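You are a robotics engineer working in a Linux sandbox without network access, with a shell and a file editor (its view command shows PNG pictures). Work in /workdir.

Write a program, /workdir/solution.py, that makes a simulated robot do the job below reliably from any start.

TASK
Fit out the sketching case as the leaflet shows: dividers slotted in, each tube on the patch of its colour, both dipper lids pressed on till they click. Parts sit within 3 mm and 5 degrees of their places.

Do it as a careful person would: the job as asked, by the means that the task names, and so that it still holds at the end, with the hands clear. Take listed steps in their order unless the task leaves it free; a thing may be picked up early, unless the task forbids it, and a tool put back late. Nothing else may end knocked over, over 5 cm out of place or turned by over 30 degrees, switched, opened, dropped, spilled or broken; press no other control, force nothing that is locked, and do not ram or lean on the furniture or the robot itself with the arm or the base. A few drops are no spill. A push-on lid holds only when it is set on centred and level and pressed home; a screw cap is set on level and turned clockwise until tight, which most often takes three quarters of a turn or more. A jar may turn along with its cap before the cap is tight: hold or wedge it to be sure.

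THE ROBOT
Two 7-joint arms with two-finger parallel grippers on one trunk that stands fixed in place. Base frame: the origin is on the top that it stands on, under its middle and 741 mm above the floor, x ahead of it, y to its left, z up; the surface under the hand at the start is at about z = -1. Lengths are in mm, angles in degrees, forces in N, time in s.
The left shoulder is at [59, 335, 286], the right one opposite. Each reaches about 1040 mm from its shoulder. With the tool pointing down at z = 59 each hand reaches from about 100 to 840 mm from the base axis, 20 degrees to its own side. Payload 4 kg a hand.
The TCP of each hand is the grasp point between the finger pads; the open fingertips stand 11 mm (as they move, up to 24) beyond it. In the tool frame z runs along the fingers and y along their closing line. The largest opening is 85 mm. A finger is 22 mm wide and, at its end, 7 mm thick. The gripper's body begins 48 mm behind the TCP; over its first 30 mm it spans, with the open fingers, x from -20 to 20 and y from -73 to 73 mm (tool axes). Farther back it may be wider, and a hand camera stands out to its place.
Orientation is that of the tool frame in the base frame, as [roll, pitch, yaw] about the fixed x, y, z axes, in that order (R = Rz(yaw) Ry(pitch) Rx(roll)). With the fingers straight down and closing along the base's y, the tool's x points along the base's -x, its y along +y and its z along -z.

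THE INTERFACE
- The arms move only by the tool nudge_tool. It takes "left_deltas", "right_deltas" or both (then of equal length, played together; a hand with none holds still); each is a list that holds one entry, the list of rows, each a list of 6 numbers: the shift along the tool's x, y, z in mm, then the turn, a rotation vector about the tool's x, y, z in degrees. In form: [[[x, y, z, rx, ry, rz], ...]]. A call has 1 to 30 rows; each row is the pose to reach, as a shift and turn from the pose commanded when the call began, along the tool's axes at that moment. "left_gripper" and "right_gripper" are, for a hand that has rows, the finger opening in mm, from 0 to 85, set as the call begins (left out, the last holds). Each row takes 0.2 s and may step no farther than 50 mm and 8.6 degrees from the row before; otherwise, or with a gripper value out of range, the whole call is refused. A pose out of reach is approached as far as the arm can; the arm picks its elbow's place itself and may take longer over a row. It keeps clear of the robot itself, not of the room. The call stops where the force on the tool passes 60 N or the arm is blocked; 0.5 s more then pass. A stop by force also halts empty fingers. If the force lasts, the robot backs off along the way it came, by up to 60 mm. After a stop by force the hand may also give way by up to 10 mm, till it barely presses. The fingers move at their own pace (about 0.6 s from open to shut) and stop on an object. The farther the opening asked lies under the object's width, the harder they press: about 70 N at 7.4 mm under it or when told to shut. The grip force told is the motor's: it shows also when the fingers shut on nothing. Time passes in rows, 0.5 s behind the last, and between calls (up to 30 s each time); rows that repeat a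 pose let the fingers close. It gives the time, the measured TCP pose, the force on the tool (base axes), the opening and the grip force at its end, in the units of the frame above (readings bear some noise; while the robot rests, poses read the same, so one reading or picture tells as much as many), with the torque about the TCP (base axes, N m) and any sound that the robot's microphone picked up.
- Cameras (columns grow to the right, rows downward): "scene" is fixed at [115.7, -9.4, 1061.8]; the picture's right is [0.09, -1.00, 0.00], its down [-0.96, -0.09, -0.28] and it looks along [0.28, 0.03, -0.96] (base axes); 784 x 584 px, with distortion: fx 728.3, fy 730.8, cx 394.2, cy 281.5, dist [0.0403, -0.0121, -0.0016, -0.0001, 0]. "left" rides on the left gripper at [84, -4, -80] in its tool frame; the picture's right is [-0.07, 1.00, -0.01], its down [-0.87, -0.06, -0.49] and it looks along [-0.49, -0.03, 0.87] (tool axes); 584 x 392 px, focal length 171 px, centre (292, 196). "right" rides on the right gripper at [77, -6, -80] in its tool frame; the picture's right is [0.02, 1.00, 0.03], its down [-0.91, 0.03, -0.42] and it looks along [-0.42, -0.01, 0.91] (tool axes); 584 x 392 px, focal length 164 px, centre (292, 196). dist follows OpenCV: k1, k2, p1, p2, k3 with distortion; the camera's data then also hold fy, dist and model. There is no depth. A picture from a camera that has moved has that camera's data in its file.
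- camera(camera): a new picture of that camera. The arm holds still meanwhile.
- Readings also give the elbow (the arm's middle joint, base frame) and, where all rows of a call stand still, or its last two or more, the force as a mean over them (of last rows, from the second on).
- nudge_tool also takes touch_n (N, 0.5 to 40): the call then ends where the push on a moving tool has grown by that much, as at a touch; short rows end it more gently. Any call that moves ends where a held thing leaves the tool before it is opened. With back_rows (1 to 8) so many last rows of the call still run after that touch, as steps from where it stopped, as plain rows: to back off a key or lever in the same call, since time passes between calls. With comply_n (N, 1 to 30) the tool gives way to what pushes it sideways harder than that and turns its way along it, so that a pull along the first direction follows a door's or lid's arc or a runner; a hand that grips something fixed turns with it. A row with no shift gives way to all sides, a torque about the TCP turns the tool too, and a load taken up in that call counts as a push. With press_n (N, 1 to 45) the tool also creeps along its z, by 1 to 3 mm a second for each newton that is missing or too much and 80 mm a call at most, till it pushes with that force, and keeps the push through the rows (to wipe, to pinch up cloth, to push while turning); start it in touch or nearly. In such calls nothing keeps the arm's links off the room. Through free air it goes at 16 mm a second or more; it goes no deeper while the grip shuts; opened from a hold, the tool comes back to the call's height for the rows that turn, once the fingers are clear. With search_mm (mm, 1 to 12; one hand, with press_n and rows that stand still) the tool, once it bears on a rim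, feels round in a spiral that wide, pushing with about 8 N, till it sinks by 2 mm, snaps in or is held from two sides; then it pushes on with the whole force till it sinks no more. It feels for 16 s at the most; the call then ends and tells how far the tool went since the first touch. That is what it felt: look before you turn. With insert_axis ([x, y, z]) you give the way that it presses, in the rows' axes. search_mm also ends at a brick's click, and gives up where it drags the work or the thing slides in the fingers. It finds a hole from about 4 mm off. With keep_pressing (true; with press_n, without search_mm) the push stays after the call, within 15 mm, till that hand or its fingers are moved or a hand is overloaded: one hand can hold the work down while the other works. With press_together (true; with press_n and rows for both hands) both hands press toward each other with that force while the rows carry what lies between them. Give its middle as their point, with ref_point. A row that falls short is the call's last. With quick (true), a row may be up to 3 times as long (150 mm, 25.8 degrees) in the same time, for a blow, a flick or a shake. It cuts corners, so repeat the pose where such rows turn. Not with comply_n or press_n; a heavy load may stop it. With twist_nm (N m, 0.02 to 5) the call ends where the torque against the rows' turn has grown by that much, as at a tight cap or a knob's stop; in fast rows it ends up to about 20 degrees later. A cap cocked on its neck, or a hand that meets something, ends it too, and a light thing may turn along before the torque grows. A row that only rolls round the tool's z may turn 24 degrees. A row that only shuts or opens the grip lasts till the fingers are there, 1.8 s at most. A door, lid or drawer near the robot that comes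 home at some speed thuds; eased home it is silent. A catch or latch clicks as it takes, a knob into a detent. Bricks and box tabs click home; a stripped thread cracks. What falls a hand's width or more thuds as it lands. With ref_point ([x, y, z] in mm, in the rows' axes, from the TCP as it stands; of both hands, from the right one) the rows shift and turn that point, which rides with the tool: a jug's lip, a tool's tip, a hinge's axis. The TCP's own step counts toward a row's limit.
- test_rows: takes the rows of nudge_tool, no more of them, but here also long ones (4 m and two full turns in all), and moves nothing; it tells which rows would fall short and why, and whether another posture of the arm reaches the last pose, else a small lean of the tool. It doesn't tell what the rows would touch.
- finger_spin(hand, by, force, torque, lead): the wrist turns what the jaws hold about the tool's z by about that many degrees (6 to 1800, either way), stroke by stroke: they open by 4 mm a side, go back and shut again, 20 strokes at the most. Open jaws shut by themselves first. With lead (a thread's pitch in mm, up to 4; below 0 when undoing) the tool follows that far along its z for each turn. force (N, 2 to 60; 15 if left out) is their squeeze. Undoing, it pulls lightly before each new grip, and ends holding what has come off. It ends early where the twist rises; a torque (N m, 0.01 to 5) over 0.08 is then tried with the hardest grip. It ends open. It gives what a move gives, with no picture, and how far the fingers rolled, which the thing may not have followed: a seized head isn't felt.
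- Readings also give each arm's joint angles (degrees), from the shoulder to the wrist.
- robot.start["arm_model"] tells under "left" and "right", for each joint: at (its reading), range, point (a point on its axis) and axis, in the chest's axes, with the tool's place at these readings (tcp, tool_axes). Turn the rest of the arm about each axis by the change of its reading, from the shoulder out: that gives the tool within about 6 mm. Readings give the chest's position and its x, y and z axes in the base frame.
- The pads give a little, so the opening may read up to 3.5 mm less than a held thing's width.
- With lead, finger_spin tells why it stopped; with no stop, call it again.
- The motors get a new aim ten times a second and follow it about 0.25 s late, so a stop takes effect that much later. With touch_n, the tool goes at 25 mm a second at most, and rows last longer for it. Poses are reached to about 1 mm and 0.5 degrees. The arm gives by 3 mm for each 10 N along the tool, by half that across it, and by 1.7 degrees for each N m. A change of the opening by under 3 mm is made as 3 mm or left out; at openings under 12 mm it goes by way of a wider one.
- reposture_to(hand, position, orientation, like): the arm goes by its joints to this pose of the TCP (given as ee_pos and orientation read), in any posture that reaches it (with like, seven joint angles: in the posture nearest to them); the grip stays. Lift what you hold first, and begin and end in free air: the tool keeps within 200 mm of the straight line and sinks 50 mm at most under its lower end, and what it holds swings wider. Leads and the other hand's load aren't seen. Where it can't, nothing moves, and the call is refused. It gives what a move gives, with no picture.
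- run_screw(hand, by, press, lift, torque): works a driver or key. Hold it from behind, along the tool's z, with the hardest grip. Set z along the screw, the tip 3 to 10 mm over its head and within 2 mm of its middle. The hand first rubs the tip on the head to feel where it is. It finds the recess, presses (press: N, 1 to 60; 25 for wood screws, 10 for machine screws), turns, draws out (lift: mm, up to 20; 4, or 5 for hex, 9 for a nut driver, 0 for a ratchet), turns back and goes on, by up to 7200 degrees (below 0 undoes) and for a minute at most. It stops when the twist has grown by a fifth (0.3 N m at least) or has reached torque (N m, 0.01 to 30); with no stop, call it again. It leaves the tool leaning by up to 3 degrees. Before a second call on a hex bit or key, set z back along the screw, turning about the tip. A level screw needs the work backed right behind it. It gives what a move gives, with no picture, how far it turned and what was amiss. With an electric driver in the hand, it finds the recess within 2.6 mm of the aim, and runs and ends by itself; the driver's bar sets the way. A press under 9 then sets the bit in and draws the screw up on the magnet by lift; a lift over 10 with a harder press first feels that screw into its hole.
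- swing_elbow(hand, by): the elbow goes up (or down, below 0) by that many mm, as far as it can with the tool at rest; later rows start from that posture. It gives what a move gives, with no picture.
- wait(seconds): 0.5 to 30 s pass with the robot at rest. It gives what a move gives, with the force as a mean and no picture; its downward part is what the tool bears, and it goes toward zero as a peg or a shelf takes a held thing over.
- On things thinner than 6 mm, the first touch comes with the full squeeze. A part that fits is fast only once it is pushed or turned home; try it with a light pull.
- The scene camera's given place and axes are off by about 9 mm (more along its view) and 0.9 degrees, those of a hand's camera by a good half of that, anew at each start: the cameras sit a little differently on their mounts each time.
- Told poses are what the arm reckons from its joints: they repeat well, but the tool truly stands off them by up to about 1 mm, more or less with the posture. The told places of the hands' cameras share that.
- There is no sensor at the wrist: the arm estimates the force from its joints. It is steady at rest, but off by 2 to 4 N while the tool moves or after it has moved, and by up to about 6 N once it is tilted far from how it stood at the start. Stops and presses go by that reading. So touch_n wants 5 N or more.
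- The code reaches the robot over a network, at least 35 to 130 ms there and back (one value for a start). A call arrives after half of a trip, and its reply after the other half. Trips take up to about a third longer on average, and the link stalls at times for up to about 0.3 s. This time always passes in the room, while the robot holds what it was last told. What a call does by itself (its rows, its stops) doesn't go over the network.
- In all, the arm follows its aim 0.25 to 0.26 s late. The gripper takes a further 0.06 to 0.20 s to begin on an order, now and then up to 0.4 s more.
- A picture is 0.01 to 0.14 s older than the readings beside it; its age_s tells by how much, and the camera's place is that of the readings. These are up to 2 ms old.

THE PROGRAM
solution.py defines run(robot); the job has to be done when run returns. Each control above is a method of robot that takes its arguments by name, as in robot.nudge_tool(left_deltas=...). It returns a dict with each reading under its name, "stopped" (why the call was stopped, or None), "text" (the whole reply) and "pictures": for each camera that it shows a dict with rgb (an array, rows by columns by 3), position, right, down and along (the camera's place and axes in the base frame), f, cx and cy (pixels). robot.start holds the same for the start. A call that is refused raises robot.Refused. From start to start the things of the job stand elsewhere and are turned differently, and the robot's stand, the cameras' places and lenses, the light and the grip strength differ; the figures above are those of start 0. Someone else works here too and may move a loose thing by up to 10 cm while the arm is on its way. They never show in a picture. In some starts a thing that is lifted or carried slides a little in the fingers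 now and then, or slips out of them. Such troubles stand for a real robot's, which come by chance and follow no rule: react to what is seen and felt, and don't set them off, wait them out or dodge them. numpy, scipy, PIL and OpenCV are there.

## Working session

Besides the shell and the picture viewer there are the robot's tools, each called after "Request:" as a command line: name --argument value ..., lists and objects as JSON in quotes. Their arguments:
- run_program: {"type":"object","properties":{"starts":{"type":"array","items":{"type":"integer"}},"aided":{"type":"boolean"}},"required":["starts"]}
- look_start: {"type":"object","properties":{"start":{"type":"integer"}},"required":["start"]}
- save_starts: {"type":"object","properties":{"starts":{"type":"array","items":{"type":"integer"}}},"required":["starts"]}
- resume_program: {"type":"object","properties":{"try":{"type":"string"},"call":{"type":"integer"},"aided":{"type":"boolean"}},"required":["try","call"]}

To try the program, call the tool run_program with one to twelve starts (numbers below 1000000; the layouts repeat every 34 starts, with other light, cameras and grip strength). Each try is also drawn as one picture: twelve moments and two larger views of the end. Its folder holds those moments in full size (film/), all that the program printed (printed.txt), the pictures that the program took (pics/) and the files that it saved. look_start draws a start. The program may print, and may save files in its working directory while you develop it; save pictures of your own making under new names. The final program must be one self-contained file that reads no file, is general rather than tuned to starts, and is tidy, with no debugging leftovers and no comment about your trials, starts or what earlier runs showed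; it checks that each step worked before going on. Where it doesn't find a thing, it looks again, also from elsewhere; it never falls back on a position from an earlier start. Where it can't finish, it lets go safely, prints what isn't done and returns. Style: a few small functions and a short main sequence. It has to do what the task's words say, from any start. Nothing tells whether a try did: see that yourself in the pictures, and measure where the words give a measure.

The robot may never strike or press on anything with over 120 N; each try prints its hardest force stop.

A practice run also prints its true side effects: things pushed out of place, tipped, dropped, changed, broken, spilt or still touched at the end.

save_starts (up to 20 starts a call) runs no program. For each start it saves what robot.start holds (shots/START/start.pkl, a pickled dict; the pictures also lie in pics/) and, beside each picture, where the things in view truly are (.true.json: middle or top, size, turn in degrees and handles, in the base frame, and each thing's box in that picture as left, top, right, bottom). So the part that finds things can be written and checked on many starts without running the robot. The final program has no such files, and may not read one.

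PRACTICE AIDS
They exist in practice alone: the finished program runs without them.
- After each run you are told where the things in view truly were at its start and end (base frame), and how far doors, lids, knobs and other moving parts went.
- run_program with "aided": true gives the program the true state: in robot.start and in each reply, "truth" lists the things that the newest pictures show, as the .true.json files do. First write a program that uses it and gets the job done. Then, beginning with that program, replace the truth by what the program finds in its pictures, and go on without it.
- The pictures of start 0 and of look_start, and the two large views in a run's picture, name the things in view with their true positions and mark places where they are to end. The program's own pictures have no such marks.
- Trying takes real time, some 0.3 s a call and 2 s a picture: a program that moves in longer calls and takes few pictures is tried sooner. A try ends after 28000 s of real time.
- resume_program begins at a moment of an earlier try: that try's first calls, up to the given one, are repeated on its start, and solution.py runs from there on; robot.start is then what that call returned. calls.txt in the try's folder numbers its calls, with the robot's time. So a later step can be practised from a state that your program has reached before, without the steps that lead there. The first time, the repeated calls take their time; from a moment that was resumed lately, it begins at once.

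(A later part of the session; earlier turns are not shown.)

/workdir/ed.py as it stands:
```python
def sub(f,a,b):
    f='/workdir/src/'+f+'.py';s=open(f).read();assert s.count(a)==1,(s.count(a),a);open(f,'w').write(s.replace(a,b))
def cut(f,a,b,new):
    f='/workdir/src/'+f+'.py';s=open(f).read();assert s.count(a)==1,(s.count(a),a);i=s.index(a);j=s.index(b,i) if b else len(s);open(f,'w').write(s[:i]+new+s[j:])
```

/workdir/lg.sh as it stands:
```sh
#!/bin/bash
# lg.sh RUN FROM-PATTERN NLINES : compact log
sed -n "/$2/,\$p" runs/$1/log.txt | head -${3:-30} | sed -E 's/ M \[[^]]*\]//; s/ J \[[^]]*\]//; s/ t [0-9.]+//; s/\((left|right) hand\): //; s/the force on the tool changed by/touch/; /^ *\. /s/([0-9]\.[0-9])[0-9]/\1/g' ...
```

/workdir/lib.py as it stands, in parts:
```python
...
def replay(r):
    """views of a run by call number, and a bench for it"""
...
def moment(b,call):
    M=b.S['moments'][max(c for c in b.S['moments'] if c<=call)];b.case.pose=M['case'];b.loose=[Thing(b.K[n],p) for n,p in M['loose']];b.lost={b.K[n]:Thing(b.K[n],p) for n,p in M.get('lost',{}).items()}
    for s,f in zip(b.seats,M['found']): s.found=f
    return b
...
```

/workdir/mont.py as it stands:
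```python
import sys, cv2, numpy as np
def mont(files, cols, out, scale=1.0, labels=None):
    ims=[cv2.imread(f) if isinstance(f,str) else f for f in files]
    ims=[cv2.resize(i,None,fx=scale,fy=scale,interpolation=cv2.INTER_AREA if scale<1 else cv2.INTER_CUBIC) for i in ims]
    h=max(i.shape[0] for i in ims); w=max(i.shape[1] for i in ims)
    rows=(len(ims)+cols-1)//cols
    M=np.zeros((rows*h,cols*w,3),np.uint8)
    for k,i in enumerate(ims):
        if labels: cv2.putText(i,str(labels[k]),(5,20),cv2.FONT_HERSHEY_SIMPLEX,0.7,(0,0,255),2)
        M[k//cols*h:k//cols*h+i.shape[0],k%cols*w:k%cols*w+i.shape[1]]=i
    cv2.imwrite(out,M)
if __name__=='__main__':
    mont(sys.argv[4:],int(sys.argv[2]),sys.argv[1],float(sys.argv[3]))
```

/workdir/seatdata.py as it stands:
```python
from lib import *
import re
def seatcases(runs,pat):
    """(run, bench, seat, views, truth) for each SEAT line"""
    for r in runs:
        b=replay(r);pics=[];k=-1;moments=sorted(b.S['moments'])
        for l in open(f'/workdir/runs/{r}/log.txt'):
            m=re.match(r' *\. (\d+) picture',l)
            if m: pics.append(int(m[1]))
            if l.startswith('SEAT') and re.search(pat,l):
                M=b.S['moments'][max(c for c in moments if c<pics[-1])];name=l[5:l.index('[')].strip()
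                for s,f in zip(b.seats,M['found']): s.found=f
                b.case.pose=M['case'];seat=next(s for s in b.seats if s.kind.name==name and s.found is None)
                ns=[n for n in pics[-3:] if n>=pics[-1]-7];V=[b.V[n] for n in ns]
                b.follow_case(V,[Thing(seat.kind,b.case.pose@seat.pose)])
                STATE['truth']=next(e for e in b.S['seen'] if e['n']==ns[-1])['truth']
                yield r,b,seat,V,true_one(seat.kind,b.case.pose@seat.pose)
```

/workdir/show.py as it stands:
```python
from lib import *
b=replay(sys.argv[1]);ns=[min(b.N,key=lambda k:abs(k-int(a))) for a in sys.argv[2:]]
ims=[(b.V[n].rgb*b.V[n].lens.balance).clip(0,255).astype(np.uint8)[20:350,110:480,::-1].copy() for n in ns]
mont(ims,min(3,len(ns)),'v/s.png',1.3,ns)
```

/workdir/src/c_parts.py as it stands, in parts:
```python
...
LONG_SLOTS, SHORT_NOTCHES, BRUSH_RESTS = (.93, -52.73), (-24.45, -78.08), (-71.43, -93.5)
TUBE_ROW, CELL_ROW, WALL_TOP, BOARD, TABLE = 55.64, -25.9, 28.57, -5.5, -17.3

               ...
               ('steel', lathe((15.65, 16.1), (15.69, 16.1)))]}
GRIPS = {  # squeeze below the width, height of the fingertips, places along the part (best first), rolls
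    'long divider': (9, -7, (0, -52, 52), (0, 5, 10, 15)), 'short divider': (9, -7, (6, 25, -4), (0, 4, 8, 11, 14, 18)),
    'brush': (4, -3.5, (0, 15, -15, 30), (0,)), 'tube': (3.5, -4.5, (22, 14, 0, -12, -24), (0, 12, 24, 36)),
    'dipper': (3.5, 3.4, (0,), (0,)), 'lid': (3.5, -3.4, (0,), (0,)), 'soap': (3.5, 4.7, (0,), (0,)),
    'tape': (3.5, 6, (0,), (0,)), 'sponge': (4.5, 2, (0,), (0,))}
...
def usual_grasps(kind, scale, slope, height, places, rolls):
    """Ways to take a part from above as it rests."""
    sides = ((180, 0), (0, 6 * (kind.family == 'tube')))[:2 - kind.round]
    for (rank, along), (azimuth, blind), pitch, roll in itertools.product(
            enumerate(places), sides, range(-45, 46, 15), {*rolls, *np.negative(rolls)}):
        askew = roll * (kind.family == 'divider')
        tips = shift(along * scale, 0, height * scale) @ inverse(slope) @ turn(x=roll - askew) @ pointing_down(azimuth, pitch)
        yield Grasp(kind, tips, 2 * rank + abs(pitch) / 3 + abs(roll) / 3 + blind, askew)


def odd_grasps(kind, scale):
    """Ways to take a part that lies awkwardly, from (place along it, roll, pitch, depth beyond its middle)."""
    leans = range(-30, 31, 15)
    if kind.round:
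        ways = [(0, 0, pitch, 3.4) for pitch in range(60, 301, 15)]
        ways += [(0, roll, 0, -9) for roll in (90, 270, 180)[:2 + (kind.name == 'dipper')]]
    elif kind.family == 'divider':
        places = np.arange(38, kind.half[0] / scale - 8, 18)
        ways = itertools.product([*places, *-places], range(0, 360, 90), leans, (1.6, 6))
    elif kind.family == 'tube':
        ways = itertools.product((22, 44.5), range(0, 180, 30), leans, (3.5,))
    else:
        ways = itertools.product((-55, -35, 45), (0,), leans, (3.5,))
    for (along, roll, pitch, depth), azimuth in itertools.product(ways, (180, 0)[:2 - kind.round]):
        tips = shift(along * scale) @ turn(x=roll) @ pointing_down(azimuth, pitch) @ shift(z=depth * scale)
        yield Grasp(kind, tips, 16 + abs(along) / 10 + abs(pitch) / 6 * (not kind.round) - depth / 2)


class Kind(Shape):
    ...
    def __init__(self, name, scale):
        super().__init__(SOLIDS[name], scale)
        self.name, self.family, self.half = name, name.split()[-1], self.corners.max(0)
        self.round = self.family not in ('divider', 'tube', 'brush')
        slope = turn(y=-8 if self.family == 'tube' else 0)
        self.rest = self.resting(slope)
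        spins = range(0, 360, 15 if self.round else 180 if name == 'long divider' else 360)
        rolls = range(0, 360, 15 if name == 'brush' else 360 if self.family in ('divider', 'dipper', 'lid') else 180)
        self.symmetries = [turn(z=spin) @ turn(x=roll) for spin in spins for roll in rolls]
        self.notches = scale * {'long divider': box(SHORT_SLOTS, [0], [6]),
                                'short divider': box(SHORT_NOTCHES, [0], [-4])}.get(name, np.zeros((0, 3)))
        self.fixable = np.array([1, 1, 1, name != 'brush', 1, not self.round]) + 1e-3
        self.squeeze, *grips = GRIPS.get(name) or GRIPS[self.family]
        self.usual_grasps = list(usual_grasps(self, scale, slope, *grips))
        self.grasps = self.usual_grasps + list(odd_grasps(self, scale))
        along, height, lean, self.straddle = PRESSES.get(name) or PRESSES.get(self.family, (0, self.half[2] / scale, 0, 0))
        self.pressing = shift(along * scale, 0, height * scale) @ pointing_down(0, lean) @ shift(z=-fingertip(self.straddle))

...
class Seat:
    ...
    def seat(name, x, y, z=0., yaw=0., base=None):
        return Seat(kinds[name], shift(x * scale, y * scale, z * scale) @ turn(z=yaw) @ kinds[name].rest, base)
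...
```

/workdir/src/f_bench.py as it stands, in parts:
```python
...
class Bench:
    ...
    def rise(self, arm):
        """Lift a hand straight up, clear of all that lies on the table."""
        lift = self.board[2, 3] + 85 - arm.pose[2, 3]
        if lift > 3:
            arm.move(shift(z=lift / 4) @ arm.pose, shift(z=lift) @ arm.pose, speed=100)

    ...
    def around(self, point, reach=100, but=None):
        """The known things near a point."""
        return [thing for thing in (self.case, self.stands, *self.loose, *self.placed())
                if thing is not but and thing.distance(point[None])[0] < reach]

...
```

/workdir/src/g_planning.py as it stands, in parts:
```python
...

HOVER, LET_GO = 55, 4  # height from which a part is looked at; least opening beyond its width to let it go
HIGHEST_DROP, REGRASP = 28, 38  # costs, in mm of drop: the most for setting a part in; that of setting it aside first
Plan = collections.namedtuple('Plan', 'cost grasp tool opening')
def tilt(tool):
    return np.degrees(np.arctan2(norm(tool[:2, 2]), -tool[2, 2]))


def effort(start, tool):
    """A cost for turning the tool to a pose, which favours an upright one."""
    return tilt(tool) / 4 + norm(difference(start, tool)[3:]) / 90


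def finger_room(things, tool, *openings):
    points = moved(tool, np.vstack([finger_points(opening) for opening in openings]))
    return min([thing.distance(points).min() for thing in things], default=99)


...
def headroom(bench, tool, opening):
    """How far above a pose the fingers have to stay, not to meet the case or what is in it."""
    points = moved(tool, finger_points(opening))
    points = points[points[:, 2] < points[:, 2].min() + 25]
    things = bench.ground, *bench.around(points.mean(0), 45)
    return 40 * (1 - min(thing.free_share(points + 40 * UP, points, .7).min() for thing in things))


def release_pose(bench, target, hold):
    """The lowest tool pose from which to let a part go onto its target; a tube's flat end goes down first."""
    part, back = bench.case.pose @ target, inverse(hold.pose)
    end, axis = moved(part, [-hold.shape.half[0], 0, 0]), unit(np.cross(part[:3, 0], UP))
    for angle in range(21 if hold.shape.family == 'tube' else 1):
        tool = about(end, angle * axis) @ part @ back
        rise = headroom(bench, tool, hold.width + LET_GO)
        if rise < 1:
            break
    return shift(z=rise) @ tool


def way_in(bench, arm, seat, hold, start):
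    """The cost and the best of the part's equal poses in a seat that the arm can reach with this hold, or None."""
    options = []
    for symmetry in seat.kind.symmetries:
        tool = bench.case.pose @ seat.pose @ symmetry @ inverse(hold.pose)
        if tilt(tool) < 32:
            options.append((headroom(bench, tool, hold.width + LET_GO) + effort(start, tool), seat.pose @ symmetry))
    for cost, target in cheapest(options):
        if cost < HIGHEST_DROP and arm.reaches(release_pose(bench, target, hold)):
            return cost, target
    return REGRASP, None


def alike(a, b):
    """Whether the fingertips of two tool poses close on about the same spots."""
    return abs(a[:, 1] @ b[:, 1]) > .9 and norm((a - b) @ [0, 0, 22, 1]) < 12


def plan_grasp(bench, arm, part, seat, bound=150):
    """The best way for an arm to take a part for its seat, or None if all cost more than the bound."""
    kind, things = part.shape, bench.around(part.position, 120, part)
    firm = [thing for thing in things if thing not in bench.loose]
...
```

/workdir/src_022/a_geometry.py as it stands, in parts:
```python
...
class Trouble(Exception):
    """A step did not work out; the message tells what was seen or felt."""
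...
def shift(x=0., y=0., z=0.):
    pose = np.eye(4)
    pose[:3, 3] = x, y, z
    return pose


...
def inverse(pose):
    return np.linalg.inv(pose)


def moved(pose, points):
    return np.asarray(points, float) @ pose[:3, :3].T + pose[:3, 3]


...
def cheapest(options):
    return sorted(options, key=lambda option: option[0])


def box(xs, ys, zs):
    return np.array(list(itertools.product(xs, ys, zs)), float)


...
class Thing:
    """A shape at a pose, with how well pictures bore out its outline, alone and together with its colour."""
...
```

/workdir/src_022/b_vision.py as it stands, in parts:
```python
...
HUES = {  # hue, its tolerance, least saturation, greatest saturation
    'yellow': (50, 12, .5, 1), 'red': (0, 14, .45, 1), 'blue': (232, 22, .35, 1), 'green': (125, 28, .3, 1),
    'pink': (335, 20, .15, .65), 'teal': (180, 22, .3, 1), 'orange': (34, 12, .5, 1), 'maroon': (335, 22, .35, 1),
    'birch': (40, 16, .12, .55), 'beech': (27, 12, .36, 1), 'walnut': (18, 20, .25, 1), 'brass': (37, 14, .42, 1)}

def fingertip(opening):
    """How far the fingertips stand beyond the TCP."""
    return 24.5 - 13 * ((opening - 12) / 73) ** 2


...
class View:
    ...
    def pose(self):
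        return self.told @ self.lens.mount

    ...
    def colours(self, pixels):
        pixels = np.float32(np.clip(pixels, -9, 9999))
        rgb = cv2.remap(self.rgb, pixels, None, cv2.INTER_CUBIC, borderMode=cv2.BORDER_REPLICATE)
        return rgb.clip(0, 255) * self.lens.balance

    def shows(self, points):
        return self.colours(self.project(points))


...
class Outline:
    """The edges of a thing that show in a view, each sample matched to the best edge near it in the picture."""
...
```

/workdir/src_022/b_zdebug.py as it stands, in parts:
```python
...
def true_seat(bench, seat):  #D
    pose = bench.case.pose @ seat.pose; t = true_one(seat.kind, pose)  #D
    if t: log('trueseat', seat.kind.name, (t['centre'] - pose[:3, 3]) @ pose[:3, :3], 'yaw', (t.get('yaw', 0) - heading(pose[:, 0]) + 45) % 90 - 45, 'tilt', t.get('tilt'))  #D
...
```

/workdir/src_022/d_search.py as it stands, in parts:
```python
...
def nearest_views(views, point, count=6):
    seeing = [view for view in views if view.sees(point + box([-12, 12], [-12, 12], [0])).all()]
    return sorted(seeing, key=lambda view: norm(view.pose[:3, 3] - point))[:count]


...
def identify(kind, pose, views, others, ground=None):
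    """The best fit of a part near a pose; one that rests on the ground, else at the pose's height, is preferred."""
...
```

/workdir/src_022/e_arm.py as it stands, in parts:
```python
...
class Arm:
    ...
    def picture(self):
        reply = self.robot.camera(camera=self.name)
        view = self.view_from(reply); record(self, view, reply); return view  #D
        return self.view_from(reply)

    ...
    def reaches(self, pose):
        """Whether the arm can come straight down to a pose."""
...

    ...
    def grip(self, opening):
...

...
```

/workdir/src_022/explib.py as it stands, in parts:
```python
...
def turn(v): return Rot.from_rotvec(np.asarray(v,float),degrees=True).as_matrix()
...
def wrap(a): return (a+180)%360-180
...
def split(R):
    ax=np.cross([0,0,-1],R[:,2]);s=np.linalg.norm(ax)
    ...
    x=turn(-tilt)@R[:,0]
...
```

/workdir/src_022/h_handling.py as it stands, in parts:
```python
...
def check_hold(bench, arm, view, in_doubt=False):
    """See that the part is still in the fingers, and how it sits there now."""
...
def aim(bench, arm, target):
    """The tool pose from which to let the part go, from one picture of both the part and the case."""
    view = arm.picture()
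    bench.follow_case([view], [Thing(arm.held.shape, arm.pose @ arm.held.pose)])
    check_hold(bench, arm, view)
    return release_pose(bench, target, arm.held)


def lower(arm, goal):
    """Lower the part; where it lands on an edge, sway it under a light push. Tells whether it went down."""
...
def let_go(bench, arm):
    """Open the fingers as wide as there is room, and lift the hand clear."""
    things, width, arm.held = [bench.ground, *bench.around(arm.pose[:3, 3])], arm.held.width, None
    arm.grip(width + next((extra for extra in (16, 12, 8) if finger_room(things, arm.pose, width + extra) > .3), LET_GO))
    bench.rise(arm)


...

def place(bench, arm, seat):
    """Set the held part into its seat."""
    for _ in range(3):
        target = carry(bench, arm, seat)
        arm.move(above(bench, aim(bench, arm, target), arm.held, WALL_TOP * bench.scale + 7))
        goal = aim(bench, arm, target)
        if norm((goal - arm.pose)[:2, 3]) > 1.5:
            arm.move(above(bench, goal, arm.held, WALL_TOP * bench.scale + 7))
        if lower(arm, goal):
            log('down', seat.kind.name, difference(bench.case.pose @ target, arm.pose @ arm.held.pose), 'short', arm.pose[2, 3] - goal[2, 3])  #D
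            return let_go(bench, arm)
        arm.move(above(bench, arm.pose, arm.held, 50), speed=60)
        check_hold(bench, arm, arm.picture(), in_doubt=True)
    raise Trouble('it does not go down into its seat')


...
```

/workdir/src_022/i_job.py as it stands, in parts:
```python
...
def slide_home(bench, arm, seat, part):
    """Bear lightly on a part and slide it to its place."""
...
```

```bash
cd /workdir && grep -h "^cal" runs/022_start*/log.txt | awk '{for(i=1;i<=NF;i++) if($i ~ /^[01]\.[0-9]{4}$/) printf "%s ", $i}'; echo; cat > p1.py <<'EOF'
from ed import *
sub('c_parts', """GRIPS = {  # squeeze below the width, height of the fingertips, places along the part (best first), rolls
    'long divider': (9, -7, (0, -52, 52), (0, 5, 10, 15)), 'short divider': (9, -7, (6, 25, -4), (0, 4, 8, 11, 14, 18)),
    'brush': (4, -3.5, (0, 15, -15, 30), (0,)), 'tube': (3.5, -4.5, (22, 14, 0, -12, -24), (0, 12, 24, 36)),
""", """GRIPS = {  # squeeze below the width, height of the fingertips, places along the part (best first), rolls
    'long divider': (9, -7, (0, -52, 52), (0, 5, 10, 15)), 'short divider': (9, -7, (6, 25, -4), (0, 4, 8, 11, 14, 18)),
    'brush': (4, -3.5, (0, 15, -15, 30), (0,)), 'tube': (5, -7, (44.4,), (0,)),
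""")
sub('c_parts', """    for (rank, along), (azimuth, blind), pitch, roll in itertools.product(
            enumerate(places), sides, range(-45, 46, 15), {*rolls, *np.negative(rolls)}):""",
"""    pitches = (0,) if kind.family == 'tube' else range(-45, 46, 15)
    for (rank, along), (azimuth, blind), pitch, roll in itertools.product(
            enumerate(places), sides, pitches, {*rolls, *np.negative(rolls)}):""")
sub('c_parts', "ways = itertools.product((22, 44.5), range(0, 180, 30), leans, (3.5,))", "ways = itertools.product((-10, 16, 46.5), range(0, 180, 15), leans, (4,))")
sub('c_parts', "slope = turn(y=-8 if", "slope = turn(y=-7.5 if")
sub('g_planning', "HOVER, LET_GO = 55, 4 ", "HOVER, LET_GO = 55, 3 ")
sub('g_planning', "HIGHEST_DROP, REGRASP = 28, 38  # costs, in mm of drop: the most for setting a part in; that of setting it aside first", "REGRASP = 38  # the cost of setting a part aside to take it anew, where each mm that it has to drop costs 1")
cut('g_planning', "def release_pose", "def alike", '''def release_pose(bench, target, hold):
    """The lowest tool pose from which to let a part go onto its target.

    A tube goes in a little short of it, to leave room for the fingers at its cap.
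    """
    tool = target @ inverse(hold.pose)
    if hold.shape.family == 'tube':
        pads = moved(tool, box([-11, 11], [0], [0, fingertip(hold.width)]))
        tool = shift(np.clip(FAR_WALL * bench.scale - 1.6 - pads[:, 0].max(), -6, 0)) @ tool
    tool = bench.case.pose @ tool
    return shift(z=headroom(bench, tool, hold.width + LET_GO)) @ tool


def drop(bench, target, tool, hold):
    """How far a part would fall to its target from a tool pose; infinite if that is too far for it."""
    height = (tool @ hold.pose - bench.case.pose @ target)[2, 3]
    return height if height < (5 if hold.shape.family == 'tube' else 24) else np.inf


def way_in(bench, arm, seat, hold, start):
    """The cost and the best of the part's equal poses in a seat that the arm can reach with this hold, or None."""
    options = []
    for target in (seat.pose @ symmetry for symmetry in seat.kind.symmetries):
        if tilt(target @ inverse(hold.pose)) < 32:
            tool = release_pose(bench, target, hold)
            options.append((drop(bench, target, tool, hold) + effort(start, tool), target, tool))
    for cost, target, tool in cheapest(options):
        if cost < REGRASP and arm.reaches(tool):
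            return cost, target
    return REGRASP, None


''')
sub('c_parts', "TUBE_ROW, CELL_ROW, WALL_TOP, BOARD, TABLE = 55.64, -25.9, 28.57, -5.5, -17.3", "FAR_WALL, TUBE_ROW, CELL_ROW, WALL_TOP, BOARD, TABLE = 108.48, 55.64, -25.9, 28.57, -5.5, -17.3")
sub('h_handling', """    check_hold(bench, arm, view)
    return release_pose(bench, target, arm.held)""", """    check_hold(bench, arm, view)
    tool = release_pose(bench, target, arm.held)
    if drop(bench, target, tool, arm.held) > REGRASP:
        raise Trouble('it needs a better grip')
    return tool""")
sub('h_handling', """    things, width, arm.held = [bench.ground, *bench.around(arm.pose[:3, 3])], arm.held.width, None
    arm.grip(width + next((extra for extra in (16, 12, 8) if finger_room(things, arm.pose, width + extra) > .3), LET_GO))
    bench.rise(arm)
""", """    part, width = Thing(arm.held.shape, arm.pose @ arm.held.pose), max(arm.held.width, arm.opening)
    things, arm.held = [bench.ground, *bench.around(arm.pose[:3, 3])], None
    arm.grip(width + next((extra for extra in (16, 12, 8, 5, 4) if finger_room(things, arm.pose, width + extra) > .5), LET_GO))
    bench.rise(arm)
    return part
""")
sub('h_handling', '''"""Open the fingers as wide as there is room, and lift the hand clear."""''', '''"""Open the fingers as wide as there is room, and lift the hand clear. Gives the part as it was left."""''')
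sub('i_job', """    place(bench, arm, seat)
    settle""", """    part = place(bench, arm, seat)
    if seat.kind.family == 'tube':
        arm.picture(); true_seat(bench, seat)  #D
        slide_home(bench, arm, seat, part)
    settle""")
EOF
cat ed.py; python3 p1.py
```

```text
0.9721 0.9703 0.9814 0.9813 0.9751 0.9775 0.9688 0.9640 1.0377 1.0382 1.0296 1.0286 1.0273 1.0281 1.0283 1.0353 0.9685 0.9672 0.9827 0.9795 1.0250 1.0276 1.0397 1.0290 
def sub(f,a,b):
    f='/workdir/src/'+f+'.py';s=open(f).read();assert s.count(a)==1,(s.count(a),a);open(f,'w').write(s.replace(a,b))
def cut(f,a,b,new):
    f='/workdir/src/'+f+'.py';s=open(f).read();assert s.count(a)==1,(s.count(a),a);i=s.index(a);j=s.index(b,i) if b else len(s);open(f,'w').write(s[:i]+new+s[j:])
```

```bash
cd /workdir && ./lg.sh 022_start14 "==== brush call 724" 48 140 | tail -34
```

```text
 . 736 l [-103.8 286.4 60.2] az -90.1 [-0.8 15.1 ] F [-0.6 -0.1 3. ] w 24.8 0.1  
 . 737 l [-113.0 285.9 28.6] az -90.1 [-0.8 15. ] F [-1.7 0. 3.7] w 24.8 0.1  
 . 738 l [-112.9 285.9 28.7] az -90.0 [-0.8 15. ] F [-1.7 -0.1 3.7] w 8.8 35.3  
gripped brush 0.1 35.3
 . 739 l [-112.9 285.4 39.8] az -90.1 [-0.8 15. ] F [-1.4 0.4 1.3] w 8.8 35.2  
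 . 740 l [-112.1 285.6 81.6] az -90.0 [-0.8 15. ] F [-0.4 0.6 0.2] w 8.8 35.2  
 . 741 picture
hold [ 0.14 -0.28 0.05 0. -0.09 -0.16] 0.36 slid [ 0.51 -0.5 -5.02 0. -4.07 -0.03] 0.41 w 0.1 35.2
truehold brush [ 0.69 -0.97 -0.18] tilt 4 15.03
 . 742 l [-57.3 173.3 160.3] az 0.7 [7.2 0.1] F [-1.4 0.8 2.2] w 8.8 34.9  
 . 743 l [-74.1 -0.3 76.0] az 90.4 [ 0.0 -15. ] F [-1.5 2.4 1. ] w 8.8 35.1  
 . 744 picture
case [-0.32 -0.26 -0.18 0.02 0. -0.13] support 0.45
hold [ 0.14 -0.09 0.11 -0. -0.32 0.05] 0.21 slid [ 2.8 -0.05 -2.72 0. -2.08 -0.02] 0.23 w 0.1 35.1
truehold brush [ 0.34 1.12 -0.29] tilt 4 15.0
 . 745 l [-74.8 0.1 60.2] az 89.8 [ 0.4 -15. ] F [-1. 1. 0.3] w 8.8 34.9  
 . 746 picture
case [-0.09 -0.01 0.22 0.02 -0. 0. ] support 0.42
hold [ 0.21 -0.08 0.15 0. -0.37 0.19] 0.26 slid [ 5.35 0.05 -6.09 0. -3.69 0.13] 0.3 w 0.1 34.9
truehold brush [ 0.78 0.81 -0.07] tilt 4 15.0
 . 747 l [-74.8 -0.2 39.3] az 90.3 [ 0.5 -15. ] F [-2.4 0.9 1.9] w 8.8 34.6  
down brush [ 0.3 -0.33 -0.42 -0.06 -0.15 0.28] short -0.49
 . 748 l [-74.8 -0.1 39.3] az 90.3 [ 0.5 -15. ] F [-1.9 1.1 1.5] w 12.8 0.1  
 . 749 l [-74.6 -0.1 85.0] az 90.3 [ 0.5 -15. ] F [-3.4 1.4 0.2] w 12.8 0.1  
 . 750 picture
 . 751 l [-133.9 -40.7 95.4] az 90.5 [ 0. -0.1] F [-0.6 1. 1.2] w 12.8 0.2  
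 . 752 picture
 . 753 l [ -3.8 -39.3 94.8] az 90.5 [-0. 0.1] F [-2.8 1.5 1.3] w 12.8 0.2  
 . 754 picture
case [ 0.16 -0.1 -0.2 0.01 0.01 0.01] support 0.36
case elsewhere [ 0.16 -0.1 -0.2 0. 0.01 0.01] support 0.36
SEAT brush [-0.29 -0.33 0.47 -0.02 1.6 0.33] support 0.14 [0.14 0.14]
trueseat brush [-1.15 0.47 -0.24] yaw 0.64 tilt 1
TROUBLE brush it is not in its seat
```

```bash
cd /workdir && python3 show.py 022_start14 750 752 754 && echo ok
```

```text
ok
```

View /workdir/v/s.png

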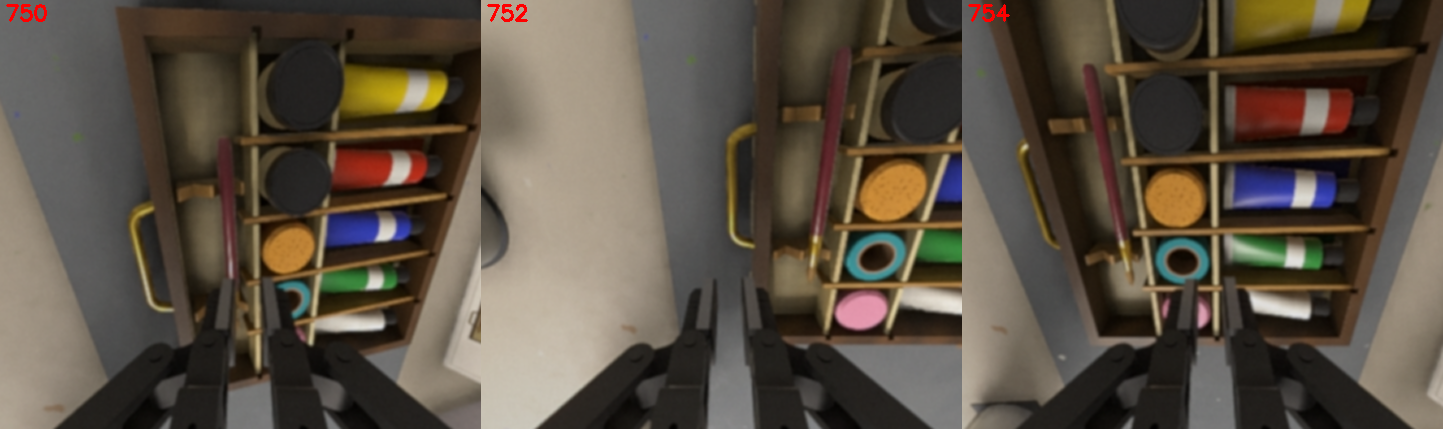

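```bash
cd /workdir && cat > t32.py <<'EOF'
from seatdata import *
runs=['022_start%d'%s for s in (14,20,2,21,10,12,15,1)]
done=set()
for r in runs:
  try:
    for r,b,seat,V,t in seatcases([r],'brush'):
        pose=b.case.pose@seat.pose
        others=b.around(pose[:3,3]);part=identify(seat.kind,pose,V,others)
        out=[]
        for v in V:
            o=Outline(part,v,1.5,others);m=o.colours=='maroon'
            if not m.any(): continue
            axis=moved(part.pose,box(np.linspace(-70,30,20),[0],[0]));rgb=v.shows(axis[None]);hsv=cv2.cvtColor(np.float32(rgb),cv2.COLOR_RGB2HSV)[0]
            e=cv2.cvtColor(np.float32(v.colours((o.pixels-2*o.across)[m][None])),cv2.COLOR_RGB2HSV)[0]
            out.append('h%.0f s%.2f v%.0f edge h%.0f s%.2f str %.2f match %.2f off %.2f'%(np.median(wrap(hsv[:,0])),*np.median(hsv[:,1:],0),np.median(wrap(e[:,0])),np.median(e[:,1]),o.strength[m].mean(),o.match[m].mean(),np.median(o.offset[m])))
        print(r,'%.2f'%part.support,' | '.join(out[1:]),v.lens.balance);break
  except StopIteration: pass
EOF
python3 t32.py
```

```text
022_start14 0.14 h-3 s0.53 v96 edge h2 s0.47 str 0.46 match 0.28 off 0.10 | h-2 s0.54 v85 edge h8 s0.49 str 0.64 match 0.18 off -0.47 [0.92 0.93 0.96]
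022_start20 0.22 h-5 s0.57 v85 edge h-2 s0.48 str 0.45 match 0.44 off -0.09 | h-5 s0.57 v79 edge h6 s0.49 str 0.70 match 0.27 off -0.44 [1.03 1.13 1.07]
022_start2 0.59 h-10 s0.52 v63 edge h-1 s0.48 str 0.81 match 0.60 off -0.30 | h-12 s0.54 v77 edge h-10 s0.50 str 0.69 match 0.89 off -0.11 [1.01 1.04 1.02]
022_start21 0.60 h-14 s0.54 v82 edge h-6 s0.50 str 0.73 match 0.79 off -0.27 | h-16 s0.58 v104 edge h-12 s0.53 str 0.67 match 0.90 off 0.11 [1.05 1.02 0.99]
022_start10 0.37 h-10 s0.53 v68 edge h2 s0.46 str 0.59 match 0.57 off -0.53 | h-12 s0.58 v80 edge h-7 s0.51 str 0.49 match 0.76 off 0.01 [1.08 1.12 1.08]
022_start12 0.45 h-18 s0.50 v87 edge h-13 s0.49 str 0.58 match 0.82 off -0.49 | h-16 s0.54 v73 edge h-7 s0.43 str 0.76 match 0.65 off -0.16 [0.94 0.88 0.96]
022_start15 0.34 h-6 s0.56 v79 edge h0 s0.53 str 0.59 match 0.44 off 0.08 | h-4 s0.58 v85 edge h7 s0.50 str 0.76 match 0.32 off -0.45 [0.89 0.88 1.03]
022_start1 0.53 h-13 s0.57 v91 edge h-12 s0.53 str 0.63 match 0.87 off 0.14 | h-13 s0.59 v86 edge h-7 s0.51 str 0.82 match 0.77 off -0.05 [0.97 0.99 0.93]
```

```bash
cd /workdir && cat > t33.py <<'EOF'
from lib import *
import collections
R={}
for d in sorted(glob.glob('/workdir/runs/0*_start*/state.pkl')): r=d.split('/')[-2];R[r.split('start')[1].split('_')[0]]=r
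H=collections.defaultdict(list)
for s,r in R.items():
    try:
        b=replay(r);c=min(b.S['moments']);moment(b,c);V=[b.V[n] for n in b.N if n<c and next(e for e in b.S['seen'] if e['n']==n)['hand']!='scene']
    except Exception as e: continue
    if len(V)<10: continue
    per=collections.defaultdict(list)
    for p in b.loose+[b.case]:
        for col,h in zip(p.shape.colours,p.shape.hulls):
            if not col: continue
            P=moved(p.pose,h.points.mean(0)+.3*(h.points-h.points.mean(0)))
            for v in nearest_views(V,P.mean(0),3):
                per[col+'-'+getattr(p.shape,'family','case')].append(np.median(v.shows(P[None])[0],0))
    for k,x in per.items(): H[k].append(np.median(cv2.cvtColor(np.float32([np.median(x,0)])[None],cv2.COLOR_RGB2HSV)[0],0))
for k,x in sorted(H.items()):
    x=np.array(x);m=HUES.get(k.split('-')[0],(0,))[0];h=wrap(x[:,0]-m)+m
    print(k,len(x),HUES.get(k.split('-')[0]),'h',np.percentile(h,[0,50,100]).round(),'s',np.percentile(x[:,1],[0,50,100]),'v',np.percentile(x[:,2],[0,50,100]).round())
EOF
python3 t33.py
```

```text
beech-brush 21 (27, 12, 0.36, 1) h [27. 31. 37.] s [0.47 0.53 0.63] v [ 78. 106. 129.]
beech-case 21 (27, 12, 0.36, 1) h [24. 28. 33.] s [0.53 0.58 0.65] v [ 97. 104. 114.]
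beech-divider 21 (27, 12, 0.36, 1) h [24. 29. 35.] s [0.52 0.58 0.65] v [ 81.  98. 116.]
birch-divider 21 (40, 16, 0.12, 0.55) h [33. 39. 45.] s [0.28 0.33 0.38] v [118. 152. 172.]
black-lid 21 None h [-18.  22.  63.] s [0.01 0.05 0.13] v [42. 57. 77.]
black-tube 21 None h [-19.  14.  36.] s [0.01 0.06 0.11] v [38. 53. 62.]
blue-case 21 (232, 22, 0.35, 1) h [227. 232. 237.] s [0.65 0.7  0.75] v [135. 158. 181.]
blue-tube 21 (232, 22, 0.35, 1) h [227. 233. 240.] s [0.4  0.63 0.75] v [116. 196. 232.]
brass-brush 21 (37, 14, 0.42, 1) h [36. 40. 43.] s [0.65 0.7  0.81] v [106. 120. 148.]
green-case 21 (125, 28, 0.3, 1) h [111. 117. 125.] s [0.5  0.56 0.62] v [116. 124. 134.]
green-tube 21 (125, 28, 0.3, 1) h [112. 116. 125.] s [0.33 0.6  0.69] v [102. 139. 174.]
maroon-brush 21 (335, 22, 0.35, 1) h [341. 348. 356.] s [0.48 0.54 0.63] v [66. 85. 98.]
orange-sponge 21 (34, 12, 0.5, 1) h [31. 35. 40.] s [0.64 0.69 0.76] v [154. 220. 246.]
pink-soap 21 (335, 20, 0.15, 0.65) h [330. 339. 348.] s [0.25 0.36 0.4 ] v [201. 221. 270.]
red-case 21 (0, 14, 0.45, 1) h [-7.  0. 11.] s [0.7  0.76 0.86] v [144. 163. 181.]
red-tube 21 (0, 14, 0.45, 1) h [-9.  0.  9.] s [0.64 0.74 0.92] v [130. 177. 226.]
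steel-dipper 21 None h [-135.   33.  177.] s [0.   0.02 0.05] v [64. 77. 95.]
steel-lid 21 None h [-18.  25.  48.] s [0.02 0.05 0.11] v [42. 57. 78.]
teal-tape 21 (180, 22, 0.3, 1) h [ 15.  28. 178.] s [0.29 0.57 0.73] v [ 12.  26. 156.]
walnut-case 21 (18, 20, 0.25, 1) h [20. 24. 29.] s [0.44 0.49 0.56] v [70. 74. 85.]
walnut-tape 21 (18, 20, 0.25, 1) h [16. 27. 33.] s [0.38 0.7  0.85] v [12. 24. 55.]
white-case 21 None h [22. 39. 43.] s [0.05 0.09 0.1 ] v [140. 148. 156.]
white-tube 21 None h [ 20.  41. 147.] s [0.04 0.08 0.11] v [179. 214. 268.]
yellow-case 21 (50, 12, 0.5, 1) h [43. 47. 52.] s [0.81 0.87 0.95] v [150. 172. 194.]
yellow-tube 21 (50, 12, 0.5, 1) h [44. 48. 59.] s [0.55 0.79 0.91] v [186. 230. 278.]
```

```bash
cd /workdir && python3 - <<'EOF'
from ed import *
sub('b_vision', "'green': (125, 28, .3, 1)", "'green': (120, 28, .3, 1)")
sub('b_vision', "'pink': (335, 20, .15, .65)", "'pink': (338, 20, .15, .65)")
sub('b_vision', "'maroon': (335, 22, .35, 1)", "'maroon': (348, 21, .35, .68)")
sub('b_vision', "'beech': (27, 12, .36, 1)", "'beech': (28, 12, .36, 1)")
sub('b_vision', "'red': (0, 14, .45, 1)", "'red': (1, 15, .47, 1)")
EOF
grep -n "60 N\|passed\|blocked" runs/022_start10/log.txt | cut -c1-250; grep -v -E "^ *\. |^(case|truehold|trueseat|hold|SEAT|found|plan|down|gripped)" runs/022_start23/log.txt | grep -v "^seen.*last 0.[5-9]" | cut -c1-190 | head -70
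```

```text
1218: . 822 l t 1580.7 [-149.45 308.74 28.92] az -88.71 [-2.9 39.96] F [ 1.9 -1. 3. ] M [ 0.21 -0.24 -0.41] w 0.0 6.1 J [ -9 43 3 133 0 44 97] stopped in row 1 (left hand): the force on the tool passed its limit at 60 N (the readings are from after t
1220: . 823 l t 1581.7 [-150.82 307.94 38.02] az -88.61 [-3.05 40.05] F [-2.3 -0.7 1. ] M [ 0.09 -0.43 -0.17] w 4.1 0.1 J [ -9 42 3 133 0 46 97] stopped in row 3 (left hand): the held thing left the tool; the commanded pose is now the measured one {'
1222: . 824 l t 1583.1 [-150.51 308.02 85.22] az -88.61 [-3.05 39.95] F [-2.1 -1.3 -1.4] M [ 0.06 -0.19 -0.28] w 4.1 0.0 J [ -9 33 2 132 1 55 96]  {'stops so far': '1, the hardest at 60 N'}
1227: . 826 l t 1588.6 [ 0.05 325.11 339.92] az -0.21 [-0.1 -0.1] F [-1.5 0.7 -1.8] M [ 0.01 -0.17 -0.08] w 4.1 0.1 J [ -9 -7 3 104 0 82 8]  {'stops so far': '1, the hardest at 60 N'}
1231: . 829 r t 1606.0 [ -0.13 -499.9 339.62] az 0.19 [-0.1 -0. ] F [-0.7 -1.3 1.1] M [ 0.36 -0.13 0.01] w 84.7 0.0 J [-14 3 5 95 0 82 24]  {'stops so far': '1, the hardest at 60 N'}
1232: . 830 l t 1608.0 [ 0.05 325.11 339.72] az -0.21 [-0.1 -0.1] F [-1.5 0.7 -1.7] M [-0.02 -0.17 -0.08] w 85.3 0.1 J [ -9 -7 3 104 0 82 8]  {'stops so far': '1, the hardest at 60 N'}
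1233: . 831 r t 1609.0 [ -0.13 -499.9 339.62] az 0.19 [-0.1 -0. ] F [-0.7 -1.3 1.1] M [ 0.36 -0.12 0.01] w 84.7 0.1 J [-14 3 5 95 0 82 24]  {'stops so far': '1, the hardest at 60 N'}
1234: . 832 l t 1610.2 [ 0.05 325.11 339.72] az -0.21 [-0.1 -0.1] F [-1.5 0.7 -1.8] M [ 0. -0.16 -0.09] w 85.3 0.1 J [ -9 -7 3 104 0 82 8]  {'stops so far': '1, the hardest at 60 N'}
1235: . 833 r t 1611.3 [ -0.13 -499.9 339.62] az 0.19 [-0.1 -0. ] F [-0.7 -1.4 1.1] M [ 0.37 -0.11 0.01] w 84.7 0.0 J [-14 3 5 95 0 82 24]  {'stops so far': '1, the hardest at 60 N'}
1236: . 834 l t 1612.5 [ 0.05 325.11 339.72] az -0.21 [-0.1 -0.1] F [-1.5 0.7 -1.8] M [ 0. -0.17 -0.08] w 85.3 0.0 J [ -9 -7 3 104 0 82 8]  {'stops so far': '1, the hardest at 60 N'}
1237: . 835 l t 1613.5 [ 0.05 325.11 339.72] az -0.21 [-0.1 -0.1] F [-1.5 0.6 -1.8] M [ 0. -0.16 -0.09] w 85.3 0.1 J [ -9 -7 3 104 0 82 8]  {'stops so far': '1, the hardest at 60 N'}
1238: . 836 r t 1614.7 [ -0.13 -499.9 339.62] az 0.19 [-0.1 -0. ] F [-0.6 -1.4 1.1] M [ 0.36 -0.11 0.01] w 84.7 0.1 J [-14 3 5 95 0 82 24]  {'stops so far': '1, the hardest at 60 N'}
1239: . 837 r t 1619.5 [-79.24 195.98 110.22] az 137.69 [-0.13 -0.15] F [-1.3 -2. -0.2] M [ 0.49 -0.44 0.11] w 84.7 0.0 J [ 64 51 -18 63 16 68 60]  {'stops so far': '1, the hardest at 60 N'}
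1242: . 839 r t 1628.4 [ -0.43 -499.88 340.02] az 0.09 [-0.1 -0.3] F [-1.2 -2.3 0.8] M [ 0.59 -0.16 -0.03] w 84.7 0.0 J [-12 3 7 95 0 82 24]  {'stops so far': '1, the hardest at 60 N'}
1244: . 840 l t 1633.3 [ 0.05 325.11 339.62] az -0.21 [-0.1 -0.1] F [-1.6 0.7 -1.8] M [ 0.01 -0.19 -0.1 ] w 14.5 0.0 J [ -9 -7 3 104 0 82 8]  {'stops so far': '1, the hardest at 60 N'}
1245: . 841 l t 1637.3 [ 0.22 60.48 169.42] az -110.61 [0.13 0.06] F [-0.5 1.2 -0.4] M [-0.25 -0.05 -0.12] w 14.5 0.0 J [ 35 15 -2 115 1 50 68]  {'stops so far': '1, the hardest at 60 N'}
1246: . 842 l t 1641.3 [-60.92 360.38 99.92] az -89.91 [-1.03 32.7 ] F [-2.6 -1.2 1.7] M [ 0.23 -0.56 -0.01] w 14.5 0.1 J [ 20 40 52 120 -18 66 131]  {'stops so far': '1, the hardest at 60 N'}
1248: . 844 l t 1644.6 [-126.12 320.56 74.82] az -90.01 [-0.79 32.9 ] F [-3. -2.4 0. ] M [ 0.38 -0.49 -0.26] w 14.8 0.0 J [-12 30 -1 133 4 50 93]  {'stops so far': '1, the hardest at 60 N'}
1251: . 846 l t 1651.2 [-115.12 317.55 75.12] az -91.21 [ 1.71 42.38] F [ 0. -3.5 0.9] M [ 0.7 -0.15 -0.39] w 14.5 0.1 J [ -8 38 -1 124 5 60 90]  {'stops so far': '1, the hardest at 60 N'}
1252: . 847 l t 1652.2 [-129.67 317.31 49.52] az -91.21 [ 1.47 42.88] F [-2.7 1.3 0. ] M [ 0.01 -0.31 0.08] w 14.5 0.0 J [ -8 42 -1 127 5 54 90]  {'stops so far': '1, the hardest at 60 N'}
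1253: . 848 l t 1654.4 [-152.61 319. 24.22] az -91.21 [ 1.7 42.28] F [-2.8 -2. 0.6] M [ 0.24 -0.34 -0.21] w 14.5 0.1 J [ -8 46 0 132 6 45 89]  {'stops so far': '1, the hardest at 60 N'}
1254: . 849 l t 1655.5 [-152.71 319.01 24.22] az -91.21 [ 1.7 42.28] F [-2.9 -1.4 0.8] M [ 0.18 -0.36 -0.14] w 9.3 59.0 J [ -8 46 0 132 6 45 89]  {'stops so far': '1, the hardest at 60 N'}
1256: . 850 l t 1656.7 [-152.52 318.8 36.32] az -91.21 [ 1.7 42.28] F [-4.2 1. -1.7] M [-0.06 -0.2 0.05] w 9.3 58.6 J [ -8 43 0 132 6 47 89]  {'stops so far': '1, the hardest at 60 N'}
1257: . 851 l t 1658.2 [-152.26 318.38 76.32] az -91.21 [ 1.7 42.28] F [-2.7 0.9 -1.1] M [-0.07 -0.16 -0.07] w 9.3 59.7 J [ -9 36 -1 131 6 55 89]  {'stops so far': '1, the hardest at 60 N'}
1261: . 853 l t 1660.3 [-152.21 317.57 166.62] az -91.21 [ 1.7 42.18] F [-2.3 -0.9 0.6] M [ 0.17 -0.29 -0.21] w 9.3 59.6 J [-10 22 -3 127 5 74 91]  {'stops so far': '1, the hardest at 60 N'}
1262: . 854 l t 1672.5 [-86.56 -30.09 164.92] az 89.49 [-0.06 15.1 ] F [-1.4 1. -1.5] M [-0.17 -0.04 0.14] w 9.3 60.2 J [ 47 23 -1 106 -13 61 -134]  {'stops so far': '1, the hardest at 60 N'}
1263: . 855 l t 1674.0 [-86.29 -29.11 74.42] az 89.99 [-0.19 15.1 ] F [-2.1 -0.8 -1. ] M [ 0.2 -0.27 0.02] w 9.3 59.5 J [ 46 32 -1 112 -16 46 -129]  {'stops so far': '1, the hardest at 60 N'}
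1269: . 857 l t 1677.7 [-85.34 -31.18 59.82] az 89.49 [-0.06 15.1 ] F [-0.9 0.2 0.2] M [-0.04 -0.09 0.17] w 9.3 59.1 J [ 46 34 -1 112 -16 44 -128]  {'stops so far': '1, the hardest at 60 N'}
1274: . 859 l t 1679.4 [-85.55 -29.96 48.92] az 89.49 [-0.55 15.21] F [-0.7 0.4 -0.7] M [-0.04 -0.09 0.04] w 9.3 59.3 J [ 45 35 -2 113 -17 42 -127]  {'stops so far': '1, the hardest at 60 N'}
1276: . 860 l t 1680.6 [-85.45 -29.97 49.02] az 89.49 [-0.55 15.21] F [-0.6 0.3 -0.7] M [ 0. -0.07 0.05] w 16.8 0.0 J [ 45 35 -2 113 -17 42 -127]  {'stops so far': '1, the hardest at 60 N'}
1277: . 861 l t 1682.0 [-85.89 -30.54 84.82] az 89.49 [-0.55 15.21] F [-2.3 -0.1 0.3] M [-0.02 -0.38 -0.18] w 16.8 0.1 J [ 46 31 -1 112 -16 48 -129]  {'stops so far': '1, the hardest at 60 N'}
1279: . 863 l t 1683.8 [-26.25 -40.24 94.82] az 89.59 [-0.2 0.2] F [-2.9 -1.2 -0.5] M [ 0.11 -0.42 -0.09] w 16.8 0.0 J [ 51 28 2 111 -1 41 -143]  {'stops so far': '1, the hardest at 60 N'}
1281: . 865 l t 1685.7 [-156.25 -39.6 94.72] az 89.59 [-0.2 0. ] F [-1.5 1.1 -0.4] M [-0.15 -0.1 -0.09] w 16.8 0.0 J [ 70 23 2 122 -2 35 -160]  {'stops so far': '1, the hardest at 60 N'}
1288: . 867 l t 1701.0 [ -0.16 324.93 340.12] az 0.19 [-0.1 -0. ] F [-2.6 1. -2.2] M [-0.1 -0.51 -0.1 ] w 16.8 0.0 J [-10 -7 2 104 0 82 8]  {'stops so far': '1, the hardest at 60 N'}
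1291: . 870 r t 1702.2 [ -0.53 -499.87 339.82] az 0.19 [-0.1 -0.2] F [-1.1 -2.4 0.8] M [ 0.61 -0.18 -0.05] w 84.7 0.0 J [-12 3 7 95 0 82 24]  {'stops so far': '1, the hardest at 60 N'}
1292: . 871 r t 1708.8 [ -19.66 -110.12 94.32] az 179.99 [-0.2 0. ] F [-0.6 -1.5 2.4] M [ 0.41 -0.21 0.02] w 84.7 0.1 J [ 45 27 -1 114 1 39 137]  {'stops so far': '1, the hardest at 60 N'}
1294: . 873 r t 1710.5 [-19.13 0.64 94.82] az 179.89 [-0.3 0. ] F [-3.2 -2.9 1.4] M [ 0.6 -0.66 -0.03] w 84.7 0.1 J [ 57 35 1 98 0 47 129]  {'stops so far': '1, the hardest at 60 N'}
1296: . 875 r t 1712.4 [-18.96 110.53 94.82] az 179.99 [-0.3 0. ] F [-1.6 -1.7 0.6] M [ 0.4 -0.44 0.01] w 84.7 0.1 J [ 63 45 0 78 0 58 121]  {'stops so far': '1, the hardest at 60 N'}
1298: . 877 r t 1714.8 [ 100.79 -111.16 94.42] az 179.89 [ 0.1 -0. ] F [-0.5 -0.3 -0.7] M [ 0.07 -0.08 -0.1 ] w 84.7 0.1 J [ 36 36 0 95 0 48 148]  {'stops so far': '1, the hardest at 60 N'}
1300: . 879 r t 1716.4 [100.63 -0.25 94.72] az 179.89 [-0.2 0.1] F [-1.5 -2.8 0.2] M [ 0.61 -0.28 0.02] w 84.7 0.0 J [ 46 44 -1 80 1 57 138]  {'stops so far': '1, the hardest at 60 N'}
1302: . 881 r t 1718.6 [101.31 109.69 95.32] az 179.89 [ 0. -0.] F [-0.2 -1.9 0.9] M [ 0.39 -0.23 0.01] w 84.7 0.0 J [ 54 54 1 58 -1 68 131]  {'stops so far': '1, the hardest at 60 N'}
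1325: . 883 r t 1734.9 [ -0.15 -500.2 339.82] az -0.01 [ 0.2 -0.2] F [-1.3 0.2 0.6] M [ 0.18 -0.14 -0.03] w 84.7 0.1 J [-14 3 6 95 -1 82 24]  {'stops so far': '1, the hardest at 60 N'}
spot 0.47 [432.5 63.5 12. ] 6.0
cal right 6 [437.2 71.27 9.09] [0.07 0.04 4.77] 0.9827 [-1.45 -3.28 -3.36 -0.56 0.31 0.52] [1.1 1.16 1.17]
cal left 6 [437.11 71.5 10.3 ] [0.06 0.04 4.97] 0.9795 [ 0.97 -0.35 -1.97 -0.08 -0.47 0.13] [1.14 1.11 1.11]
 not long divider [ -20.3 -374.8 2.7] yaw 179.9 tilt [154.6 -0.3] support 0.36
 not long divider [-212.7 402.4 -16.2] yaw 176.9 tilt [128.9 -0.5] support 0.25
 not short divider [ 30.2 355.5 14.2] yaw -176.8 tilt [-14.3 1.2] support 0.25
 not short divider [-90.3 364.1 10.5] yaw -2.7 tilt [-149.1 94.5] support 0.09
 not white tube [ -27.1 -331.2 1.8] yaw 75.3 tilt [ 8.5 -2.3] support 0.33
 not white tube [-180.4 -187.2 -12.1] yaw -96.5 tilt [6.5 0.2] support 0.11
 not green tube [ 187.1 -365.8 -3.7] yaw -135.1 tilt [-6.1 15.2] support 0.00
 not green tube [ 63.6 -346.5 1.6] yaw -116.1 tilt [-10.8 -3.6] support 0.00
 not blue tube [-212.2 -321.1 -15.6] yaw 86.4 tilt [-22.9 -23.7] support 0.26
 not blue tube [ 187.1 -365.8 -3.7] yaw -135.1 tilt [-6.1 15.2] support 0.00
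 not red tube [ 210.8 -346.8 -16.8] yaw 36.1 tilt [-11.4 26.1] support 0.18
 not red tube [ 63.6 -346.5 1.6] yaw -116.1 tilt [-10.8 -3.6] support 0.00
 not yellow tube [ 80.4 -318.1 -3.4] yaw 54.1 tilt [-13.2 6.2] support 0.19
 not yellow tube [ 95. -332.4 5.9] yaw -18.7 tilt [-14.9 -9.6] support 0.13
 not lid [ 185.2 -257.2 0.8] yaw 0.1 tilt [ 7.7 -15. ] support 0.29
 not lid [ 45.7 -183.1 -12.4] yaw 0.1 tilt [ 1.2 -0.6] support 0.16
 not soap [-184.4 -257.4 6.8] yaw 0.0 tilt [1.2 0.6] support 0.00
 not soap [-180.1 -51.6 5.2] yaw -0.0 tilt [ 0.3 -0.8] support 0.00
 not tape [-184.6 -257.5 5.2] yaw -0.0 tilt [-1.1 4.5] support 0.00
 not tape [ 185. -257.5 -4.1] yaw 0.0 tilt [ 0.9 -4.1] support 0.00
 not sponge [-32.9 347.2 6.6] yaw 0.4 tilt [17.2 0.8] support 0.07
 not sponge [ 68.9 266.1 10.1] yaw -0.0 tilt [ 1.4 20.8] support 0.01
 not brush [-119.2 239.9 8.5] yaw -90.5 tilt [ -0.9 -20. ] support 0.31
 not brush [-169.8 244.6 8. ] yaw -92.4 tilt [ 0.1 -20. ] support 0.14
 not dipper [ 47. -156.2 9.3] yaw -0.0 tilt [-0. 0.] support 0.13
 not dipper [-307. 322.4 -7. ] yaw 0.2 tilt [ 1.1 33.9] support 0.10
==== long divider call 65 cpu 79.27
==== long divider call 93 cpu 81.29
==== short divider call 121 cpu 87.06
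==== short divider call 149 cpu 88.41
==== short divider call 177 cpu 90.09
==== short divider call 203 cpu 91.81
==== white tube call 229 cpu 96.37
==== green tube call 272 cpu 101.45
==== blue tube call 315 cpu 107.6
TROUBLE blue tube it needs a better grip
==== retry call 336 cpu 115.3
changes [286.]
examined [ -41. -262.5 -6. ] [342, 344, 346, 348] blue tube [ -39.6 -266.8 1.9] yaw -46.4 tilt [148.9 84.6] support 0.66 true [ 0. -1. 4.] tilt 7
==== red tube call 375 cpu 160.37
TROUBLE red tube stopped in row 4 (right hand): the held thing left the tool; the commanded pose is now the measured one
==== retry call 397 cpu 163.98
changes [193.]
examined [ 191.5 -336. -6. ] [414, 416, 418] red tube [ 190.7 -341. -4.9] yaw 129.1 tilt [-112.1 -125. ] support 0.00 true [ 60. -94. -748.] tilt 161
 not red tube [-23.5 298.8 4.1] yaw -89.3 tilt [-13.9 -3.7] support 0.00
 not red tube [-21.8 335.7 6.9] yaw -90.0 tilt [-10.4 -1.3] support 0.00
 not red tube [ 86.2 298.5 0.7] yaw -95.6 tilt [-13.6 5.4] support 0.00
TROUBLE red tube it is nowhere to be seen
==== retry call 468 cpu 206.81
changes [193. 9.]
examined [ 191.5 -336. -6. ] [483, 485, 487] red tube [ 189.5 -341.7 -7.1] yaw 123.2 tilt [-136.1 -96.5] support 0.00 true [ 62. -93. -746.] tilt 161
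 not red tube [-26. 335.9 2.8] yaw -93.6 tilt [-8.6 2.3] support 0.00
 not red tube [ 86.3 341.8 4.4] yaw -92.3 tilt [-9.9 4.2] support 0.00
 not red tube [-22. 304.9 3.9] yaw -87.5 tilt [-8.3 -4. ] support 0.00
TROUBLE red tube it is nowhere to be seen
==== retry call 538 cpu 243.94
==== yellow tube call 538 cpu 243.94
==== dipper call 569 cpu 249.79
==== dipper call 598 cpu 254.76
==== lid call 630 cpu 258.67
sway 0 [-0.05 0.47 -2.62 -0.14 0.28 -0.12]
==== lid call 679 cpu 262.31
==== soap call 727 cpu 265.36
==== tape call 756 cpu 269.78
TROUBLE tape it is not in the fingers
==== retry call 772 cpu 273.79
changes [180.]
```

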